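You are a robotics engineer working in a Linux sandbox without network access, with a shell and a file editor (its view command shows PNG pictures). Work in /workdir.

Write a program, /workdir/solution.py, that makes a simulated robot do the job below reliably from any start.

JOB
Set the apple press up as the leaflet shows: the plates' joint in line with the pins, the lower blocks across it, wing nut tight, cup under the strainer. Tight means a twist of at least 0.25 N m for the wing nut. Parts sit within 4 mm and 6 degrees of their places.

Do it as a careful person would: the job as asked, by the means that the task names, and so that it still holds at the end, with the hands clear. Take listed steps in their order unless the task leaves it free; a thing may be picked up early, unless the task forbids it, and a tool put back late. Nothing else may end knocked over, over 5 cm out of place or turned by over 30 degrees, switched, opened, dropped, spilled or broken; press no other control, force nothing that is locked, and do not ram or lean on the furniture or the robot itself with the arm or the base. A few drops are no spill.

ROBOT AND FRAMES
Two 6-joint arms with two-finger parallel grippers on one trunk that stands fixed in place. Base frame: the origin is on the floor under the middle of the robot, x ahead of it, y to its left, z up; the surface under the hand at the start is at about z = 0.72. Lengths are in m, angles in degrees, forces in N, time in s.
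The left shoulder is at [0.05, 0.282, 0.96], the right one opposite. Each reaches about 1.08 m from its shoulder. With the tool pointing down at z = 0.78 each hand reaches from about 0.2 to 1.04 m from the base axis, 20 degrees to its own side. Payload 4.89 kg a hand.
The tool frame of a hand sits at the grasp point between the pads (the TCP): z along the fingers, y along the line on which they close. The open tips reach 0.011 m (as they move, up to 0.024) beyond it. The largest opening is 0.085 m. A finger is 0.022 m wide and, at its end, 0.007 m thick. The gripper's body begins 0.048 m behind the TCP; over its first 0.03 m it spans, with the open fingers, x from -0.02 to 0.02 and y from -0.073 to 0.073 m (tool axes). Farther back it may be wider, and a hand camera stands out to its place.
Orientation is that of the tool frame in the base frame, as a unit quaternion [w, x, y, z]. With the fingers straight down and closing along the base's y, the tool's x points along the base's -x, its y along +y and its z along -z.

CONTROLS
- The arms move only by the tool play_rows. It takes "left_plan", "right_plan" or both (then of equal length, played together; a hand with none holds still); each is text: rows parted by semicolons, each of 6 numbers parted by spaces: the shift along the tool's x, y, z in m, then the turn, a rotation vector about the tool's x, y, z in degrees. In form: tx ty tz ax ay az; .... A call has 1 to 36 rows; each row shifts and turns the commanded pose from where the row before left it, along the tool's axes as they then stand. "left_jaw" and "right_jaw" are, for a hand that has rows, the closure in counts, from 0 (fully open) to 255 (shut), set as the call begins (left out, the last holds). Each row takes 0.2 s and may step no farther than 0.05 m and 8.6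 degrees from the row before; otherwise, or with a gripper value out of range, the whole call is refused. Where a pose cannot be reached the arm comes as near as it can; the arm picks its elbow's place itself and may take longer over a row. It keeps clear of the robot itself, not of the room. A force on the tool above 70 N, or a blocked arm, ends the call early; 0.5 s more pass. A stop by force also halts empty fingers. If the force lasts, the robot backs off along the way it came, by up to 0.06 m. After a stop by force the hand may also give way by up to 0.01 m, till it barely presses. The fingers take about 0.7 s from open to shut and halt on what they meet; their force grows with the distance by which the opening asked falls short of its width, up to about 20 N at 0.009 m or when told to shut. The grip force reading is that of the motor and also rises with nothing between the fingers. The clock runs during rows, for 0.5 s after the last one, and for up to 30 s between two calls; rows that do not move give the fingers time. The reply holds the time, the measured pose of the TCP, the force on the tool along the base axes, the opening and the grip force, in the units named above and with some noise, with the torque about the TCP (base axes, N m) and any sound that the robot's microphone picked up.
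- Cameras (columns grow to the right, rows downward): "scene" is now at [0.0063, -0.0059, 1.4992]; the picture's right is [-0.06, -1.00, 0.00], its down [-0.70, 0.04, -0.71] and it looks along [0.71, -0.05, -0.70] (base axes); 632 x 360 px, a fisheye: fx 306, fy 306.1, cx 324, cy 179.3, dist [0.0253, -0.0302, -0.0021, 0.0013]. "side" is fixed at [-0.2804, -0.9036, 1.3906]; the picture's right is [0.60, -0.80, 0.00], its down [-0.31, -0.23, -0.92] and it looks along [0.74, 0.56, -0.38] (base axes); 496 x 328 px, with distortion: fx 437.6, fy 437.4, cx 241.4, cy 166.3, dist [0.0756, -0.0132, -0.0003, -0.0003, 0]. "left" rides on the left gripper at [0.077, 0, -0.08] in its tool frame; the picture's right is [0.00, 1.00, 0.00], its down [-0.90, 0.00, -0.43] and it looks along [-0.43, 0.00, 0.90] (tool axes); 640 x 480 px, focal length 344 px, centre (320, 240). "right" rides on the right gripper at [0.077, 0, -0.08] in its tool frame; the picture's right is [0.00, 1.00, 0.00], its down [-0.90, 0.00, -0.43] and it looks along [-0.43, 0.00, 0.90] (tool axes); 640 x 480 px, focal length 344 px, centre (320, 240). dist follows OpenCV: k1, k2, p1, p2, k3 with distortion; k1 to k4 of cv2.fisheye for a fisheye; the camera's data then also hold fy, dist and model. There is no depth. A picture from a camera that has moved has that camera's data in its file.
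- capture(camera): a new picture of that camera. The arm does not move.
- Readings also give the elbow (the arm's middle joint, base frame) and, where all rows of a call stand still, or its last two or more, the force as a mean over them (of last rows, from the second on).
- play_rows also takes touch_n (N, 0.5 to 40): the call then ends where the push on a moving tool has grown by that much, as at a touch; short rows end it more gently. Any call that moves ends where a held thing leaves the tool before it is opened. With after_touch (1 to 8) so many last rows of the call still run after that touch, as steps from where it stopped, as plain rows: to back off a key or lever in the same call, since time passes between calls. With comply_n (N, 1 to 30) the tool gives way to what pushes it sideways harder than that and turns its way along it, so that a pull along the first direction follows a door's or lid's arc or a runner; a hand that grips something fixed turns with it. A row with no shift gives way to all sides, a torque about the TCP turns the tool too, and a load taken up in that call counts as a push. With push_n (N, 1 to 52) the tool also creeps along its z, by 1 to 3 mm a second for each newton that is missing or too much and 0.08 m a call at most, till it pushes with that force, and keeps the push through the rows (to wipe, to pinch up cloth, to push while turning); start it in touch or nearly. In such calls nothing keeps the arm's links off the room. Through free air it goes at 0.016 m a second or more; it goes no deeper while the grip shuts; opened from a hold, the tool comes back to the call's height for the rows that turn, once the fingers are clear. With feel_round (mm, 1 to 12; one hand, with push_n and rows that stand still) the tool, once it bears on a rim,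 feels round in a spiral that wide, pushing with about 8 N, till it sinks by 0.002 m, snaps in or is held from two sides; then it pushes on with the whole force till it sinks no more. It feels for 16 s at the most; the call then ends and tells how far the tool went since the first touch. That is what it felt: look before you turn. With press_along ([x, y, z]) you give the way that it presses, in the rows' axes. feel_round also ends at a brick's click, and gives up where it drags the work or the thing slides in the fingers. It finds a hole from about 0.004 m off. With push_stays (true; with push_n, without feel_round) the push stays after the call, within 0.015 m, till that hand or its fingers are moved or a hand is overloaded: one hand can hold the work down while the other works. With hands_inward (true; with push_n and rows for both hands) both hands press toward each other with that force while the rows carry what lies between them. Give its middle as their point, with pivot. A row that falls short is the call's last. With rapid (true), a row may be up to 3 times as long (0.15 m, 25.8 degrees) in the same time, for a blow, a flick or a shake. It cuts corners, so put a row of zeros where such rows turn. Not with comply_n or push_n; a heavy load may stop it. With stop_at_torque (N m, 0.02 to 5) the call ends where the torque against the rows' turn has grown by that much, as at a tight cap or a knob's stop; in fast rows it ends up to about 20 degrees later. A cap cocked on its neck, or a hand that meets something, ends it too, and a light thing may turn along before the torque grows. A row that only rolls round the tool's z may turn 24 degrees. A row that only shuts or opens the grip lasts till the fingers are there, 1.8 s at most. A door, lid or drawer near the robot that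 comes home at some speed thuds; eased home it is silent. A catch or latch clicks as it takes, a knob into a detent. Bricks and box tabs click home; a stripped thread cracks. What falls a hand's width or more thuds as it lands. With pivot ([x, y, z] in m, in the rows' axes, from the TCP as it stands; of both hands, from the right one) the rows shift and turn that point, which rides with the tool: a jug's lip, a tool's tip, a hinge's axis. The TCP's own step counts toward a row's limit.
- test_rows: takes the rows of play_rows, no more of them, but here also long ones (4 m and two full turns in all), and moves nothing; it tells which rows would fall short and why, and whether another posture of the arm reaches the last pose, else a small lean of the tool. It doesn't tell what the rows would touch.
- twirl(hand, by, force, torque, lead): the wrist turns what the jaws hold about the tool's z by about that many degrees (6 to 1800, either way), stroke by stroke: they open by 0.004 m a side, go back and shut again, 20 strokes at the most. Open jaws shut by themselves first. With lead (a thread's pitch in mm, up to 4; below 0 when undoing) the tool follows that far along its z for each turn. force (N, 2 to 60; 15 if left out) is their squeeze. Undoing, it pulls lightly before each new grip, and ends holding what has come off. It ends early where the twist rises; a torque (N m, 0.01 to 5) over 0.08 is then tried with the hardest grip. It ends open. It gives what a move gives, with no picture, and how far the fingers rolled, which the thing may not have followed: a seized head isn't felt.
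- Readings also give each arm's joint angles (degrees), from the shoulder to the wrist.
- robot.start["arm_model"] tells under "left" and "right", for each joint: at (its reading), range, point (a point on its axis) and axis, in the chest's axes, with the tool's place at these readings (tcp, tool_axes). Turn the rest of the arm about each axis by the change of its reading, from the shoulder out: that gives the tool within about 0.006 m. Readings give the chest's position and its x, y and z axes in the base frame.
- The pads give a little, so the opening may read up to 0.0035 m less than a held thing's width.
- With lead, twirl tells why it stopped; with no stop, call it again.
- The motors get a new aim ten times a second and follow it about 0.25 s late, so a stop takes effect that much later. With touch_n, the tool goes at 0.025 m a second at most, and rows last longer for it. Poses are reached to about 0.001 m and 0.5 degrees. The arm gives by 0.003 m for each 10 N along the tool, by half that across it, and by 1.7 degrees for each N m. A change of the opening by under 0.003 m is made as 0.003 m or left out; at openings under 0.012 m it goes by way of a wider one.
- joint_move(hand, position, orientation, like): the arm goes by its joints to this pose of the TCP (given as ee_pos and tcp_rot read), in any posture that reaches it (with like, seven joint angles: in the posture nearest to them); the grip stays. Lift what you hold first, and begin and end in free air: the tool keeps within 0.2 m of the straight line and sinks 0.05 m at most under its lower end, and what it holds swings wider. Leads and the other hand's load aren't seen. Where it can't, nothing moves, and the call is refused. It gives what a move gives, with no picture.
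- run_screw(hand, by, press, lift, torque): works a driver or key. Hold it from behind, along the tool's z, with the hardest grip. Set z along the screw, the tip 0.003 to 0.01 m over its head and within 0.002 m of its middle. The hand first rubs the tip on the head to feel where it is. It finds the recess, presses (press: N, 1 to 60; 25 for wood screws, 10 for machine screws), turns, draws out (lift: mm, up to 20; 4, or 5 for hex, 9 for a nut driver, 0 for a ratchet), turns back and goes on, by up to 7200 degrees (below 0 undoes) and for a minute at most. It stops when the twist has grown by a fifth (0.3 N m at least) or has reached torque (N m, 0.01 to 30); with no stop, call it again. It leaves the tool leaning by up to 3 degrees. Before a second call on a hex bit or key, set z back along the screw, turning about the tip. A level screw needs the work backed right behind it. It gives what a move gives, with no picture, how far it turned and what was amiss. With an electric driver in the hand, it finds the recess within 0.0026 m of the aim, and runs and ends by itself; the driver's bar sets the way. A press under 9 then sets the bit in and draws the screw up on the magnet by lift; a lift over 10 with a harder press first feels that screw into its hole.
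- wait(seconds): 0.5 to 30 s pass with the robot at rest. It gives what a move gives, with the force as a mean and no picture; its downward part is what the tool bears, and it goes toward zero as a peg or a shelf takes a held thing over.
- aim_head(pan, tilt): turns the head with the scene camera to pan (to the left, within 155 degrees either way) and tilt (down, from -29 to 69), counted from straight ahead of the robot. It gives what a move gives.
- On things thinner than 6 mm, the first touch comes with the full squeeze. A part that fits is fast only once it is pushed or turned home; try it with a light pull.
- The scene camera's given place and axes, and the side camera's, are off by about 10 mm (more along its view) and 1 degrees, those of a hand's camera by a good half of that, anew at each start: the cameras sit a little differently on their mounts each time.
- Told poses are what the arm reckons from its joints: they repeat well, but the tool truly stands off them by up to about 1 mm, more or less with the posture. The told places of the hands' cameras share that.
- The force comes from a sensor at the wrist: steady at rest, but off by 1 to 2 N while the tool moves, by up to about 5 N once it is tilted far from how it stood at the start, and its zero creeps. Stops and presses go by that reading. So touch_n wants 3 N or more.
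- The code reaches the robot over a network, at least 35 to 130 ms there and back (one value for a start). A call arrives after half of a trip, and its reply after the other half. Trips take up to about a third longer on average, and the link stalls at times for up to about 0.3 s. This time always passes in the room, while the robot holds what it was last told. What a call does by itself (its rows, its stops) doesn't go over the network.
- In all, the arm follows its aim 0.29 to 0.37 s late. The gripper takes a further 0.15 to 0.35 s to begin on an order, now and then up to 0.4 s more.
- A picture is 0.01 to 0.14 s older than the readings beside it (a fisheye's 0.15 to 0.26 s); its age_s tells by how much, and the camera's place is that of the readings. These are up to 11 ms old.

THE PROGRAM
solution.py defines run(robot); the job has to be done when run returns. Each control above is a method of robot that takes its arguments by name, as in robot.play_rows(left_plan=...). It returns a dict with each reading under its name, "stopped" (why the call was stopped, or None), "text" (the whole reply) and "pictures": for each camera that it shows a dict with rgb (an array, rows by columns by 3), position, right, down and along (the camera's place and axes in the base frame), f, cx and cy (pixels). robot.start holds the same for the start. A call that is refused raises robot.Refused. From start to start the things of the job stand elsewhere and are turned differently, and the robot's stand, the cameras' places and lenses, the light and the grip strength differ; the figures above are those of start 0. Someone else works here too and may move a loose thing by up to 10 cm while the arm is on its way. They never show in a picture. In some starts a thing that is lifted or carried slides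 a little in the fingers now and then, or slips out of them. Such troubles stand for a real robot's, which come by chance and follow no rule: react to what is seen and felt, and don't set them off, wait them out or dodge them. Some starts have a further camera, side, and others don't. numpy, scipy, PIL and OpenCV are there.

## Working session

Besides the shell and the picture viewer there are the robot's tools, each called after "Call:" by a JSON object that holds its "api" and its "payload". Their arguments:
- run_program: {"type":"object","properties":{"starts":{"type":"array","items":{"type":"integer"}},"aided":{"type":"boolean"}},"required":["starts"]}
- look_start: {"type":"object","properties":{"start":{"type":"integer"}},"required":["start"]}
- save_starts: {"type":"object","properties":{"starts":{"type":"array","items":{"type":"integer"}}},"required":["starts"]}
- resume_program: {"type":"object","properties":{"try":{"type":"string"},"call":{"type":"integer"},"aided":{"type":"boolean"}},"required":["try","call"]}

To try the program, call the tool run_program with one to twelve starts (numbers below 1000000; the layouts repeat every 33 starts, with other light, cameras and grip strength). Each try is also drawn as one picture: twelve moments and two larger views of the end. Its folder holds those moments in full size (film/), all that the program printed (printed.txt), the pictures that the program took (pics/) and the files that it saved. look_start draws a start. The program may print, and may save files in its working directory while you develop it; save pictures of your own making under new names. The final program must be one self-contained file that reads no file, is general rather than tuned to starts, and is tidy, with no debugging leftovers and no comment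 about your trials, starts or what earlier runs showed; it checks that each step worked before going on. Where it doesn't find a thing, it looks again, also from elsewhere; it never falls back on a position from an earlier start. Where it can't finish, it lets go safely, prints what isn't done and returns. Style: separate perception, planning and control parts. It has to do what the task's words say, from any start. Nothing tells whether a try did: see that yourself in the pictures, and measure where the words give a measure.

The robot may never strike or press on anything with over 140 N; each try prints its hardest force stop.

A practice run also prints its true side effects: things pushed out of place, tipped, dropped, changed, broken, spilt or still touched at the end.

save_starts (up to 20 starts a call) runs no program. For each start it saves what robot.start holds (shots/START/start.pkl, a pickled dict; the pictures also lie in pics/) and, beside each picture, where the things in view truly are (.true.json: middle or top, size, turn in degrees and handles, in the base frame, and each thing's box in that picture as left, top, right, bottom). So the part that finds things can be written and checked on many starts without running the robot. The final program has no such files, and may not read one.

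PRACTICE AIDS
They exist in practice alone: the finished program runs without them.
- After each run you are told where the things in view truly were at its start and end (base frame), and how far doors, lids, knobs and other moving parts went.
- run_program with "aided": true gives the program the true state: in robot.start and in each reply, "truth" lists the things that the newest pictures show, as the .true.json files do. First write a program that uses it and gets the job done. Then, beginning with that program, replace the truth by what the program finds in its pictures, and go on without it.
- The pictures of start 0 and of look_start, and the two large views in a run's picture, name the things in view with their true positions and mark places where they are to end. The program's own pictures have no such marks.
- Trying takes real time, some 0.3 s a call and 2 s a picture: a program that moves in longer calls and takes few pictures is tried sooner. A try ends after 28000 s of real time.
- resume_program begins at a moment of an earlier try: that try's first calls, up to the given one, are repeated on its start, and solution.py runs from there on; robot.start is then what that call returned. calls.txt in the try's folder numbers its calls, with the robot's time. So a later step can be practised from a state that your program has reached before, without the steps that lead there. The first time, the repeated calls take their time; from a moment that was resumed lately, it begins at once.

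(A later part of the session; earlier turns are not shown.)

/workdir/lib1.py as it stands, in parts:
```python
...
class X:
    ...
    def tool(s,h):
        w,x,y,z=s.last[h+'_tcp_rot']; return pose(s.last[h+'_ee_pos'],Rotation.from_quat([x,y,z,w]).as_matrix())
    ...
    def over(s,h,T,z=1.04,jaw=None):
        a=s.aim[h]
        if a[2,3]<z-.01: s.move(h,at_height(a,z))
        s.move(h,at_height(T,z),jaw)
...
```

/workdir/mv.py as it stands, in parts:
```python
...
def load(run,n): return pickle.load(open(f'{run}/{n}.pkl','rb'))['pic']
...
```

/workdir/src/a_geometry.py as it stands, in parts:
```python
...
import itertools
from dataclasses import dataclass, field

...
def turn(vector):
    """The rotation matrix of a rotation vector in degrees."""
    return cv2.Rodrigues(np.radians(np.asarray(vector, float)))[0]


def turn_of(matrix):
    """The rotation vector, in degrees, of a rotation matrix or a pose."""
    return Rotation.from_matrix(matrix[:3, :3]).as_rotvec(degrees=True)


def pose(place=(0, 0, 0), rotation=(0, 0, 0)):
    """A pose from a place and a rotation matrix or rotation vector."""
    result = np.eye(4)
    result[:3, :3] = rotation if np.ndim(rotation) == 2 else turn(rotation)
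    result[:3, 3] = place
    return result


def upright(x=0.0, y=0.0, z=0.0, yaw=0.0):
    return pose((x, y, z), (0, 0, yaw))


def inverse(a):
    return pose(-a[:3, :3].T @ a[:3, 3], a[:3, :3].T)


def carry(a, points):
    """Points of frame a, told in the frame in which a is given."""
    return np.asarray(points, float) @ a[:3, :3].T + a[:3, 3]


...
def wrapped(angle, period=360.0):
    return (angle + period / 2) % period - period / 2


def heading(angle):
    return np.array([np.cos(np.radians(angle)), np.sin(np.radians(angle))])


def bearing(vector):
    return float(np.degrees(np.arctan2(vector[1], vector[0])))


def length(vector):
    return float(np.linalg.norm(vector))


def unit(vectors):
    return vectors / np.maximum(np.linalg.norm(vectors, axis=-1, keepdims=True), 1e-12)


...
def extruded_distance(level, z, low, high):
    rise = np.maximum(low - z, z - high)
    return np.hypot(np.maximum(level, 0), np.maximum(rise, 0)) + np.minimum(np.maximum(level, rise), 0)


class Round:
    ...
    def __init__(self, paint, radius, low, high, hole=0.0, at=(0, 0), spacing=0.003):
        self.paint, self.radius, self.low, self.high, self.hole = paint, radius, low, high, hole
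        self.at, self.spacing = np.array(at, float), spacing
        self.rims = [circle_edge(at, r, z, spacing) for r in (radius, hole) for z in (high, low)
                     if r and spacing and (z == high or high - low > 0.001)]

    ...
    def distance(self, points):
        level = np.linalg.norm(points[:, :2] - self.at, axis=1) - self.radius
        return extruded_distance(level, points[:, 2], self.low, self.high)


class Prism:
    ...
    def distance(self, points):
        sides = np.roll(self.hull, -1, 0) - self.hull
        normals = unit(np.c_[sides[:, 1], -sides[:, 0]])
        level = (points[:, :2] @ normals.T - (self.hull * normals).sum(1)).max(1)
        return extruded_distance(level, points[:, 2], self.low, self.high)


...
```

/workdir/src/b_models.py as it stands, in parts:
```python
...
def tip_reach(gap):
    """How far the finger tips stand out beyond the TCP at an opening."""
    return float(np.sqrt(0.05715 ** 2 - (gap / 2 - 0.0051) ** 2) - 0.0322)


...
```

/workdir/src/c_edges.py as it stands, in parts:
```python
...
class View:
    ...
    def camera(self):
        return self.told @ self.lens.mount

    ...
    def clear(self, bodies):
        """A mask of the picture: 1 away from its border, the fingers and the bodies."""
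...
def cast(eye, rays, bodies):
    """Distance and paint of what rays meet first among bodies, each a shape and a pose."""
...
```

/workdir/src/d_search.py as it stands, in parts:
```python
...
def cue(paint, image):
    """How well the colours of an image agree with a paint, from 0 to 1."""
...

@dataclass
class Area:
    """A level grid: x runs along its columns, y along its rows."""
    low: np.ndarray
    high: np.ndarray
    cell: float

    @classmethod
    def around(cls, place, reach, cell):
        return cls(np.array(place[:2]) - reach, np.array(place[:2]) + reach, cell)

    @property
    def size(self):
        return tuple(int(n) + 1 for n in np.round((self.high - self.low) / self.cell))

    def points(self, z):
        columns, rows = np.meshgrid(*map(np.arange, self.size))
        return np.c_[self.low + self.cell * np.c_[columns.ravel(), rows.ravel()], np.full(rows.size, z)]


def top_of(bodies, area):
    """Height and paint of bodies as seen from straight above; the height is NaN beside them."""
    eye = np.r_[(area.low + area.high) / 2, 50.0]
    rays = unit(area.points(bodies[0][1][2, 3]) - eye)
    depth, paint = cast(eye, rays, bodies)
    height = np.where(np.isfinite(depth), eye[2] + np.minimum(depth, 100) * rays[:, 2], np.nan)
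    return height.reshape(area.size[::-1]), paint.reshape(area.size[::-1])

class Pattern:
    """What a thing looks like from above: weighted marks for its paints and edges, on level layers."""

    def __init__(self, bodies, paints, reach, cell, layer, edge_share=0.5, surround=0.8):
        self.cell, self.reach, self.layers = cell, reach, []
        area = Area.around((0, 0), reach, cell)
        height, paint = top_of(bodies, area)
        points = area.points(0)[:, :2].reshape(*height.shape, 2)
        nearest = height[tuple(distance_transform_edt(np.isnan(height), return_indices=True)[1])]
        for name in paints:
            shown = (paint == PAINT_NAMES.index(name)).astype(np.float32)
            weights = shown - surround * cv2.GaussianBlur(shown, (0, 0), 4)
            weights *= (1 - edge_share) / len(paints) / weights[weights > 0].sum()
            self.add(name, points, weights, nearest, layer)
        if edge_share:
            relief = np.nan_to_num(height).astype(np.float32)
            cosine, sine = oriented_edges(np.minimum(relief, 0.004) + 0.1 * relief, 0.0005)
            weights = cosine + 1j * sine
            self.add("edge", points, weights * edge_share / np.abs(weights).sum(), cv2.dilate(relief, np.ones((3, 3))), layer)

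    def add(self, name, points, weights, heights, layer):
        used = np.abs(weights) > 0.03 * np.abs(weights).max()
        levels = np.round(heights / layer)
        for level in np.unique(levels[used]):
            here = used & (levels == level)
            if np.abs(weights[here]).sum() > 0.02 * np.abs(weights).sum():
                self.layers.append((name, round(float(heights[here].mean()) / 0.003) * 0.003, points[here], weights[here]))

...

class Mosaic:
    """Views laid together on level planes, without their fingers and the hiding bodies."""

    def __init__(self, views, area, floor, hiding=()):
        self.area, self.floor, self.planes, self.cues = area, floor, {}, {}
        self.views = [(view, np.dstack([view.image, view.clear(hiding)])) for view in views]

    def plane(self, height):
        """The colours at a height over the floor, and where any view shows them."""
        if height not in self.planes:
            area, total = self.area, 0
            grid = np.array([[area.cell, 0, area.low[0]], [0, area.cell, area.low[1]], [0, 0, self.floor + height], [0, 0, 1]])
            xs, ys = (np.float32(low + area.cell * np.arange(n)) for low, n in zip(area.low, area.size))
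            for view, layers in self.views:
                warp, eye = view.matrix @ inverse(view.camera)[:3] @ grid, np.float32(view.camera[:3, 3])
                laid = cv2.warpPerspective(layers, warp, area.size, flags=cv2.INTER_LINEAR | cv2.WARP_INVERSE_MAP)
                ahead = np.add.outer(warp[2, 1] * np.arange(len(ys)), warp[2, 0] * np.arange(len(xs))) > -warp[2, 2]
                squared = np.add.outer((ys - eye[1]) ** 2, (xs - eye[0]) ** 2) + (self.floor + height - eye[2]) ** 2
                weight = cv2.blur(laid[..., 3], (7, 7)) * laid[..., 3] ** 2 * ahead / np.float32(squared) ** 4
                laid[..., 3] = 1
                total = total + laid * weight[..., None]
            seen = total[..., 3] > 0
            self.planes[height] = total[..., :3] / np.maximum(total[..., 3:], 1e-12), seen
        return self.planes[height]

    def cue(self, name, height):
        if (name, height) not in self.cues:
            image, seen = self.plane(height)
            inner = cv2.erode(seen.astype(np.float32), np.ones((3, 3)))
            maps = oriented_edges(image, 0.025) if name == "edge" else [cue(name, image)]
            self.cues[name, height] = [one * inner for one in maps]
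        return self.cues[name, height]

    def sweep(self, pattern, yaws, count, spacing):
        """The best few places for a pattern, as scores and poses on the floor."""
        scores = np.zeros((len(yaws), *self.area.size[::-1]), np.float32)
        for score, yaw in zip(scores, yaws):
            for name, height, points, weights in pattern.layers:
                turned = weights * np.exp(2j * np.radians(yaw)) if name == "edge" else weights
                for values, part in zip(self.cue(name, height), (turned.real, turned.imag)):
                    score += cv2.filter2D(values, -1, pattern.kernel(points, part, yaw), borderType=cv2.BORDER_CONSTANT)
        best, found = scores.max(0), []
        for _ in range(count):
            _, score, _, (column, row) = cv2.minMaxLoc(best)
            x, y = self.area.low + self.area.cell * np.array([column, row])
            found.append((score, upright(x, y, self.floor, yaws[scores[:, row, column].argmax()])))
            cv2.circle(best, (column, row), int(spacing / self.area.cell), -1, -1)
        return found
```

```bash
cd /workdir; python - <<'EOF'
s=open('/workdir/src/a_geometry.py').read()
s=s.replace("""        level = np.linalg.norm(points[:, :2] - self.at, axis=1) - self.radius
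        return extruded_distance(level, points[:, 2], self.low, self.high)""","""        out = np.hypot(points[:, 0] - self.at[0], points[:, 1] - self.at[1])
        level = np.maximum(out - self.radius, self.hole - out) if self.hole > 0.02 else out - self.radius
        return extruded_distance(level, points[:, 2], self.low, self.high)""")
s=s.replace("""        self.at, self.spacing = np.array(at, float), spacing
""","""        self.at, self.spacing = np.array(at, float), spacing
        self.hull = self.at + radius * heading(np.arange(0, 360, 22.5))
""")
s=s.replace("return np.array([np.cos(np.radians(angle)), np.sin(np.radians(angle))])","return np.stack([np.cos(np.radians(angle)), np.sin(np.radians(angle))], -1)")
s=s.replace("return float(np.degrees(np.arctan2(vector[1], vector[0])))","return np.degrees(np.arctan2(vector[..., 1], vector[..., 0]))")
s=s.rstrip()+'''


def corners_of(shape):
    """Points on the upper and lower rims of all solids of a shape."""
    return np.vstack([np.c_[solid.hull, np.full(len(solid.hull), z)] for solid in shape for z in (solid.low, solid.high)])


def middle_of(shape):
    corners = corners_of(shape)
    return (corners.min(0) + corners.max(0)) / 2


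def distance_to(body, points):
    shape, at = body
    local = carry(inverse(at), points)
    return np.min([solid.distance(local) for solid in shape], axis=0)


def lattice(*axes):
    return np.array(list(itertools.product(*axes)), float)


'''
open('/workdir/src/a_geometry.py','w').write(s)

s=open('/workdir/src/d_search.py').read()
a=s.index('@dataclass\nclass Area'); b=s.index('class Pattern')
s=s[:a]+'''class Area:
    """A level grid in a frame: x runs along its columns, y along its rows."""

    def __init__(self, frame, low, high, cell):
        self.cell, self.frame = cell, frame @ pose((*low, 0))
        self.size = tuple(int(n) + 1 for n in np.round(np.subtract(high, low) / cell))

    @classmethod
    def around(cls, frame, reach, cell):
        return cls(frame, (-reach, -reach), (reach, reach), cell)

    def points(self):
        columns, rows = np.meshgrid(*map(np.arange, self.size))
        return carry(self.frame, self.cell * np.c_[columns.ravel(), rows.ravel(), np.zeros(rows.size)])


def top_of(bodies, points):
    """Height and paint of bodies as seen from straight above some points; the height is NaN beside them."""
    eye = points.mean(0) + (0, 0, 100)
    rays = unit(points - eye)
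    depth, paint = cast(eye, rays, bodies)
    return np.where(np.isfinite(depth), eye[2] + np.minimum(depth, 200) * rays[:, 2], np.nan), paint


'''+s[b:]
s=s.replace("""        area = Area.around((0, 0), reach, cell)
        height, paint = top_of(bodies, area)
        points = area.points(0)[:, :2].reshape(*height.shape, 2)""","""        area = Area.around(np.eye(4), reach, cell)
        height, paint = (values.reshape(area.size) for values in top_of(bodies, area.points()))
        points = area.points()[:, :2].reshape(*area.size, 2)""")
s=s.replace("self.cell, self.reach, self.layers = cell, reach, []","self.cell, self.layers = cell, []")
a=s.index('class Mosaic'); b=s.index('    def cue(self')
s=s[:a]+'''class Mosaic:
    """Views laid together on level planes, without their fingers and the hiding bodies."""

    def __init__(self, views, area, hiding=()):
        self.area, self.planes, self.cues = area, {}, {}
        self.views = [(view, np.dstack([view.image, view.clear(hiding)])) for view in views]

    def plane(self, height):
        """The colours at a height over the area, and where any view shows them."""
        if height not in self.planes:
            area, total = self.area, 0
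            grid = np.array([[area.cell, 0, 0], [0, area.cell, 0], [0, 0, height], [0, 0, 1]])
            xs, ys = (np.arange(n, dtype=np.float32) for n in area.size)
            for view, layers in self.views:
                warp = view.matrix @ (inverse(view.camera) @ area.frame)[:3] @ grid
                laid = cv2.warpPerspective(layers, warp, area.size, flags=cv2.INTER_LINEAR | cv2.WARP_INVERSE_MAP)
                ahead = np.add.outer(warp[2, 1] * ys, warp[2, 0] * xs) > -warp[2, 2]
                x, y, z = map(float, carry(inverse(area.frame), view.camera[:3, 3]))
                squared = np.add.outer((area.cell * ys - y) ** 2, (area.cell * xs - x) ** 2) + (height - z) ** 2
                weight = cv2.blur(laid[..., 3], (7, 7)) * laid[..., 3] ** 2 * ahead / squared ** 4
                laid[..., 3] = 1
                total = total + laid * weight[..., None]
            self.planes[height] = total[..., :3] / np.maximum(total[..., 3:], 1e-12), total[..., 3] > 1e-6
        return self.planes[height]

'''+s[b:]
s=s.replace("""            x, y = self.area.low + self.area.cell * np.array([column, row])
            found.append((score, upright(x, y, self.floor, yaws[scores[:, row, column].argmax()])))""","""            yaw = yaws[scores[:, row, column].argmax()]
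            found.append((score, self.area.frame @ upright(self.area.cell * column, self.area.cell * row, 0, yaw)))""")
s=s.replace("as scores and poses on the floor","as scores and poses on the area")
open('/workdir/src/d_search.py','w').write(s)
EOF
rm src/e_kinematics.py
cat > src/f_reach.py <<'EOF'
# =============================================================================
# Planning: reach and clearance
# =============================================================================

POINTING_DOWN = np.diag([-1.0, 1.0, -1.0])
ROOM_LOW, ROOM_HIGH = np.array([-0.76, -2.0]), np.array([2.0, 0.53])  # where the arms may be, in the press's frame


def tool_pose(place, yaw=0.0, pitch=0.0):
    """A tool pointing down with its camera behind it as seen along yaw, tipped forward by pitch."""
    return pose(place, turn((0, 0, yaw)) @ turn((0, -pitch, 0)) @ POINTING_DOWN)


def tip_pose(tip, yaw, pitch, gap):
    """The tool pose that brings the middle between the finger tips to a point."""
    return tool_pose(tip, yaw, pitch) @ pose((0, 0, -tip_reach(gap)))


def yaw_and_tilt(tool):
    """A tool's turn about the vertical, and the rotation vector of what remains."""
    rotation = tool[:3, :3] @ POINTING_DOWN
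    _, _, z, w = Rotation.from_matrix(rotation).as_quat()
    yaw = wrapped(2 * np.degrees(np.arctan2(z, w)))
    return yaw, turn_of(turn((0, 0, -yaw)) @ rotation)


def gripper_cloud(gap):
    """Points on the gripper in the tool's frame; the fourth column is the room that each needs."""
    side, tip = gap / 2, tip_reach(gap)

    def bar(half_width, a, b, count, room):
        stations = np.linspace(a, b, count)
        return [(x, s * y, z, room) for x in np.linspace(-half_width, half_width, 3) for y, z in stations for s in (1, -1)]

    pads = lattice(np.linspace(-0.011, 0.011, 5), (side, side + 0.007, -side, -side - 0.007),
                   tip - np.array([0, 0.008, 0.02, 0.0375]), [0.001])
    return np.vstack([
        pads,
        bar(0.009, (side + 0.0135, tip - 0.0065), (side + 0.0135, tip - 0.042), 4, 0.0015),
        bar(0.0135, (side + 0.02, tip - 0.042), (side + 0.032, tip - 0.048), 2, 0.003),
        bar(0.017, (side + 0.036, tip - 0.056), (0.074, -0.075), 4, 0.005),
        bar(0.017, (0.072, -0.09), (0.045, -0.1), 3, 0.005),
        bar(0.0195, (side + 0.002, tip - 0.046), (0.004, -0.05), 4, 0.003),
        [(*(r * heading(a)), z, 0.008) for r, z in ((0.0375, -0.095), (0.0375, -0.12), (0.04, -0.15), (0.042, -0.18))
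         for a in range(0, 360, 30)],
        lattice((-0.057, -0.04), (-0.017, 0, 0.017), (-0.125, -0.105, -0.085), [0.006]),
        lattice((0.05, 0.066, 0.082, 0.099), (-0.02, 0, 0.02), (-0.119, -0.1, -0.08), [0.006])])


def load_cloud(shape, held):
    """Points on a held thing, in the tool's frame."""
    corners = corners_of(shape)
    edges = [points for solid in shape if isinstance(solid, Prism) for points, _ in solid.rims]
    points = np.vstack([corners, np.vstack(edges)[::3]]) if edges else corners
    return np.c_[carry(held, points), np.full(len(points), 0.001)]


def spread_out(tools, cloud):
    """A cloud at each of several tool poses."""
    points = np.einsum("nij,mj->nmi", tools[:, :3, :3], cloud[:, :3]) + tools[:, None, :3, 3]
    return np.concatenate([points, np.broadcast_to(cloud[:, 3:], (len(tools), len(cloud), 1))], axis=2)


class Kinematics:
    """One arm in its elbow-up posture."""

    UPPER, FORE = 0.425, 0.392

    def __init__(self, model, chest):
        points, axes, tcp = np.array(model["point"]), np.array(model["axis"]), np.array(model["tcp"])
        self.base = np.array(chest) + points[0]
        self.sense = float(np.sign(axes[0, 2]))
        self.offset = float((points[5] - points[0]) @ axes[1])
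        self.wrist = float((points[5] - tcp) @ axes[5]) * self.sense
        self.hand = float((tcp - points[5]) @ np.array(model["tool_axes"])[:, 2])

    def swing(self, tools):
        wrist = tools[:, :2, 3] - self.hand * tools[:, :2, 2] - self.base[:2]
        return bearing(wrist) - np.degrees(np.arcsin(np.clip(self.offset / np.linalg.norm(wrist, axis=1), -1, 1)))

    def solve(self, tools):
        """For tool poses: the strain of each (infinite if out of reach), the wrist's roll, and balls along the arm."""
        wrist = tools[:, :3, 3] - self.hand * tools[:, :3, 2] - self.base
        swing, flat = self.swing(tools), np.zeros(len(tools))
        ahead, left = np.c_[heading(swing), flat], np.c_[heading(swing + 90), flat]
        link = unit(np.cross(tools[:, :3, 2], left))
        knuckle = wrist - self.wrist * link
        out, rise = (knuckle * ahead).sum(1), knuckle[:, 2]
        cosine = np.clip((out ** 2 + rise ** 2 - self.UPPER ** 2 - self.FORE ** 2) / (2 * self.UPPER * self.FORE), -1, 1)
        bend = np.degrees(np.arccos(cosine))
        lift = np.arctan2(out, rise) - np.arctan2(self.FORE * np.sqrt(1 - cosine ** 2), self.UPPER + self.FORE * cosine)
        roll = np.degrees(np.arctan2((tools[:, :3, 1] * link).sum(1), -(tools[:, :3, 0] * link).sum(1)))
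        sideways = np.abs((tools[:, :3, 2] * left).sum(1))
        reached = (bend > 14) & (bend < 146) & (np.abs(roll) < 168) & (sideways < 0.85) & (out > 0.08) & (lift > -1.0)
        strain = (np.maximum(36 - bend, 0) / 14) ** 2 + (np.maximum(bend - 130, 0) / 12) ** 2 + 0.6 * (roll / 130) ** 2
        elbow = self.UPPER * (np.sin(lift)[:, None] * ahead + np.outer(np.cos(lift), (0, 0, 1)))
        forearm_end = knuckle - 0.95 * self.offset * left
        chain = [elbow + share * (forearm_end - elbow) for share in np.linspace(0, 1, 10)]
        chain += [(forearm_end + knuckle) / 2, knuckle, (knuckle + wrist) / 2, wrist, wrist + 0.04 * tools[:, :3, 2]]
        chain += [share * elbow + self.offset * left for share in (0.6, 0.8, 1.0)]
        balls = np.stack(chain, 1) + self.base
        return np.where(reached, strain, np.inf), roll, np.concatenate([balls, np.full((*balls.shape[:2], 1), 0.066)], 2)


class Obstacles:
    """The table, the walls and some bodies."""

    FAR = 0.012

    def __init__(self, press, bodies):
        self.press, self.floor, self.bodies = press, press[2, 3], bodies
        self.boxes = [carry(at, corners_of(shape)) for shape, at in bodies]
        self.boxes = [(corners.min(0), corners.max(0)) for corners in self.boxes]

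    def clearance(self, clouds):
        """The least room left around each of several clouds, up to FAR."""
        points, room = clouds[..., :3].reshape(-1, 3), clouds[..., 3].ravel()
        level = carry(inverse(self.press), points)
        walls = np.minimum(level[:, :2] - ROOM_LOW, ROOM_HIGH - level[:, :2]).min(1)
        gaps = np.minimum(walls, level[:, 2] + np.where(room <= 0.001, 0.0002, 0)) - room
        gaps[(room <= 0.0015) & (gaps > 0)] = self.FAR
        for body, (low, high) in zip(self.bodies, self.boxes):
            near = np.flatnonzero(np.maximum(low - points, points - high).max(1) < room + self.FAR)
            if len(near):
                gaps[near] = np.minimum(gaps[near], distance_to(body, points[near]) - room[near])
        return np.minimum(gaps.reshape(len(clouds), -1).min(1), self.FAR)

    @cached_property
    def relief(self):
        """A map of the heights that a travelling hand has to stay over."""
        area = Area(self.press, (-0.9, -0.6), (0.9, 0.7), 0.005)
        points = area.points()
        heights = np.full(len(points), self.floor)
        for body, (low, high) in zip(self.bodies, self.boxes):
            near = np.flatnonzero(np.maximum(low - points, points - high)[:, :2].max(1) < 0.005)
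            if len(near):
                heights[near] = np.fmax(heights[near], top_of([body], points[near])[0])
        heights = heights.reshape(area.size[::-1]).astype(np.float32)
        return area, [cv2.dilate(heights, cv2.getStructuringElement(cv2.MORPH_ELLIPSE, (n, n))) for n in (9, 27)]

    def shortfall(self, clouds, least):
        """How far each cloud has to rise to pass over everything, and over the least height."""
        area, (fine, coarse) = self.relief
        cells = np.round(carry(inverse(area.frame), clouds[..., :3])[..., :2] / area.cell).astype(int)
        columns, rows = np.clip(cells, 0, np.array(area.size) - 1).transpose(2, 0, 1)
        room = clouds[..., 3]
        ground = np.where(room > 0.03, coarse[rows, columns], fine[rows, columns])
        return (np.maximum(ground + 0.012, self.floor + least) + room - clouds[..., 2]).max(1)


def sweep_between(kinematics, start, end, bow):
    """Poses from start to end on an arc round the shoulder, bowed inward, with the wrist within its range."""
    ends = np.array([start, end])
    offsets = ends[:, :2, 3] - kinematics.base[:2]
    swings, (yaws, tilts) = kinematics.swing(ends), zip(*map(yaw_and_tilt, ends))
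    values = np.c_[np.linalg.norm(offsets, axis=1), bearing(offsets), ends[:, 2, 3],
                   swings + wrapped(np.array(yaws) - swings), np.array(tilts)]
    change = np.abs(values[1] - values[0])
    count = int(max((length(end[:3, 3] - start[:3, 3]) + 2 * bow) / 0.02, length(change[3:]) / 6)) + 2
    poses = []
    for share in np.linspace(0, 1, count):
        out, angle, z, yaw, *tilt = values[0] + share * (values[1] - values[0])
        place = kinematics.base[:2] + (out - bow * np.sin(np.pi * share) ** 0.7) * heading(angle)
        poses.append(pose((*place, z), turn((0, 0, yaw)) @ turn(tilt) @ POINTING_DOWN))
    return np.array(poses)


def plan_travel(kinematics, obstacles, start, end, cloud, least, stay_low=False):
    """Poses from start to end over the obstacles and at least so high over the table, or None."""
    best, least_cost = None, np.inf
    for bow in (0, 0.06, 0.14, 0.24):
        tools = sweep_between(kinematics, start, end, bow)
        steps = np.linalg.norm(np.diff(tools[:, :2, 3], axis=0), axis=1)
        run = np.r_[0, np.cumsum(steps)]
        if stay_low:
            tools[1:-1, 2, 3] = min(start[2, 3], end[2, 3])
        for _ in range(3):
            clouds = np.concatenate([spread_out(tools, cloud), kinematics.solve(tools)[2]], axis=1)
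            needed = tools[:, 2, 3] + np.maximum(obstacles.shortfall(clouds, least), 0)
            needed = (needed - 2.0 * np.abs(run[:, None] - run)).max(1)
            tools[:, 2, 3] = np.minimum(np.maximum.accumulate(needed), np.maximum.accumulate(needed[::-1])[::-1])
        strain, roll, balls = kinematics.solve(tools)
        cost = run[-1] + 2 * tools[:, 2, 3].max() + 0.02 * strain.max()
        if cost < least_cost and np.abs(np.diff(roll)).max() < 40:
            if obstacles.clearance(np.concatenate([spread_out(tools, cloud), balls], axis=1)).min() > 0:
                best, least_cost = tools, cost
                if tools[:, 2, 3].max() <= max(tools[0, 2, 3], tools[-1, 2, 3]):
                    break
    return None if best is None else [best[0], *best, best[-1], end]


EOF
sed -i 's/^from dataclasses import dataclass, field/from dataclasses import dataclass, field\nfrom functools import cache, cached_property/' src/a_geometry.py
python - <<'EOF'
import sys; sys.path.insert(0,'/workdir')
from dev import *
for s in range(33):
    d=pickle.load(open(f'shots/{s}/start.pkl','rb')); o=[]
    for h in ('left','right'):
        K=Kinematics(d['arm_model'][h],d['chest position']); w,x,y,z=d[h+'_tcp_rot']; T=pose(d[h+'_ee_pos'],Rotation.from_quat([x,y,z,w]).as_matrix())
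        st,roll,b=K.solve(T[None]); o.append((T[:3,3].round(2),st.round(2),roll.round(0),d[h+'_joint angles'][6],(b[0,0,:3]-d[h+'_elbow']).round(3)))
    if s%4==0 or s==22: print(s,*o[0],'|',*o[1])
print(vars(K), len(gripper_cloud(.03)))
EOF
```

```text
0 [0.55 0.25 1.13] [0.] [-4.] 4.4 [0.    0.007 0.   ] | [ 0.53 -0.31  1.09] [0.] [-3.] -3.1 [-0.001 -0.008  0.   ]
4 [0.55 0.1  1.12] [0.01] [-19.] 19.4 [0.003 0.007 0.   ] | [ 0.62 -0.38  1.13] [0.] [-10.] -10.0 [-0.001 -0.007 -0.   ]
8 [0.55 0.11 1.09] [0.01] [-19.] 18.7 [ 0.002  0.007 -0.   ] | [ 0.63 -0.31  1.09] [0.] [-2.] -1.9 [ 0.    -0.007  0.   ]
12 [0.6  0.14 1.08] [0.01] [-15.] 14.5 [ 0.002  0.007 -0.   ] | [ 0.53 -0.28  1.17] [0.] [1.] 0.8 [-0.001 -0.007  0.001]
16 [0.58 0.31 1.11] [0.] [3.] -2.5 [-0.001  0.007  0.   ] | [ 0.62 -0.31  1.08] [0.] [-3.] -2.6 [-0.    -0.007 -0.   ]
20 [0.43 0.44 1.14] [0.02] [24.] -24.3 [-0.003  0.006 -0.   ] | [0.47 0.01 1.13] [0.04] [33.] 33.3 [ 0.004 -0.006  0.   ]
22 [0.44 0.48 1.1 ] [0.03] [29.] -28.6 [-0.003  0.006  0.   ] | [0.38 0.07 1.17] [0.07] [43.] 43.1 [ 0.005 -0.005  0.   ]
24 [0.59 0.26 1.11] [0.] [-3.] 2.8 [-0.     0.007  0.   ] | [ 0.5  -0.25  1.18] [0.] [5.] 4.9 [ 0.    -0.007 -0.   ]
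28 [0.57 0.18 1.15] [0.] [-12.] 11.8 [0.001 0.007 0.   ] | [ 0.58 -0.35  1.17] [0.] [-8.] -7.6 [-0.002 -0.007 -0.   ]
32 [0.53 0.19 1.13] [0.] [-11.] 10.8 [0.001 0.006 0.   ] | [ 0.65 -0.36  1.09] [0.] [-7.] -6.9 [-0.001 -0.007 -0.   ]
{'base': array([ 0.0601, -0.4201,  0.96  ]), 'sense': 1.0, 'offset': 0.13394000000000003, 'wrist': 0.10006342999999991, 'hand': 0.24179417} 284
```

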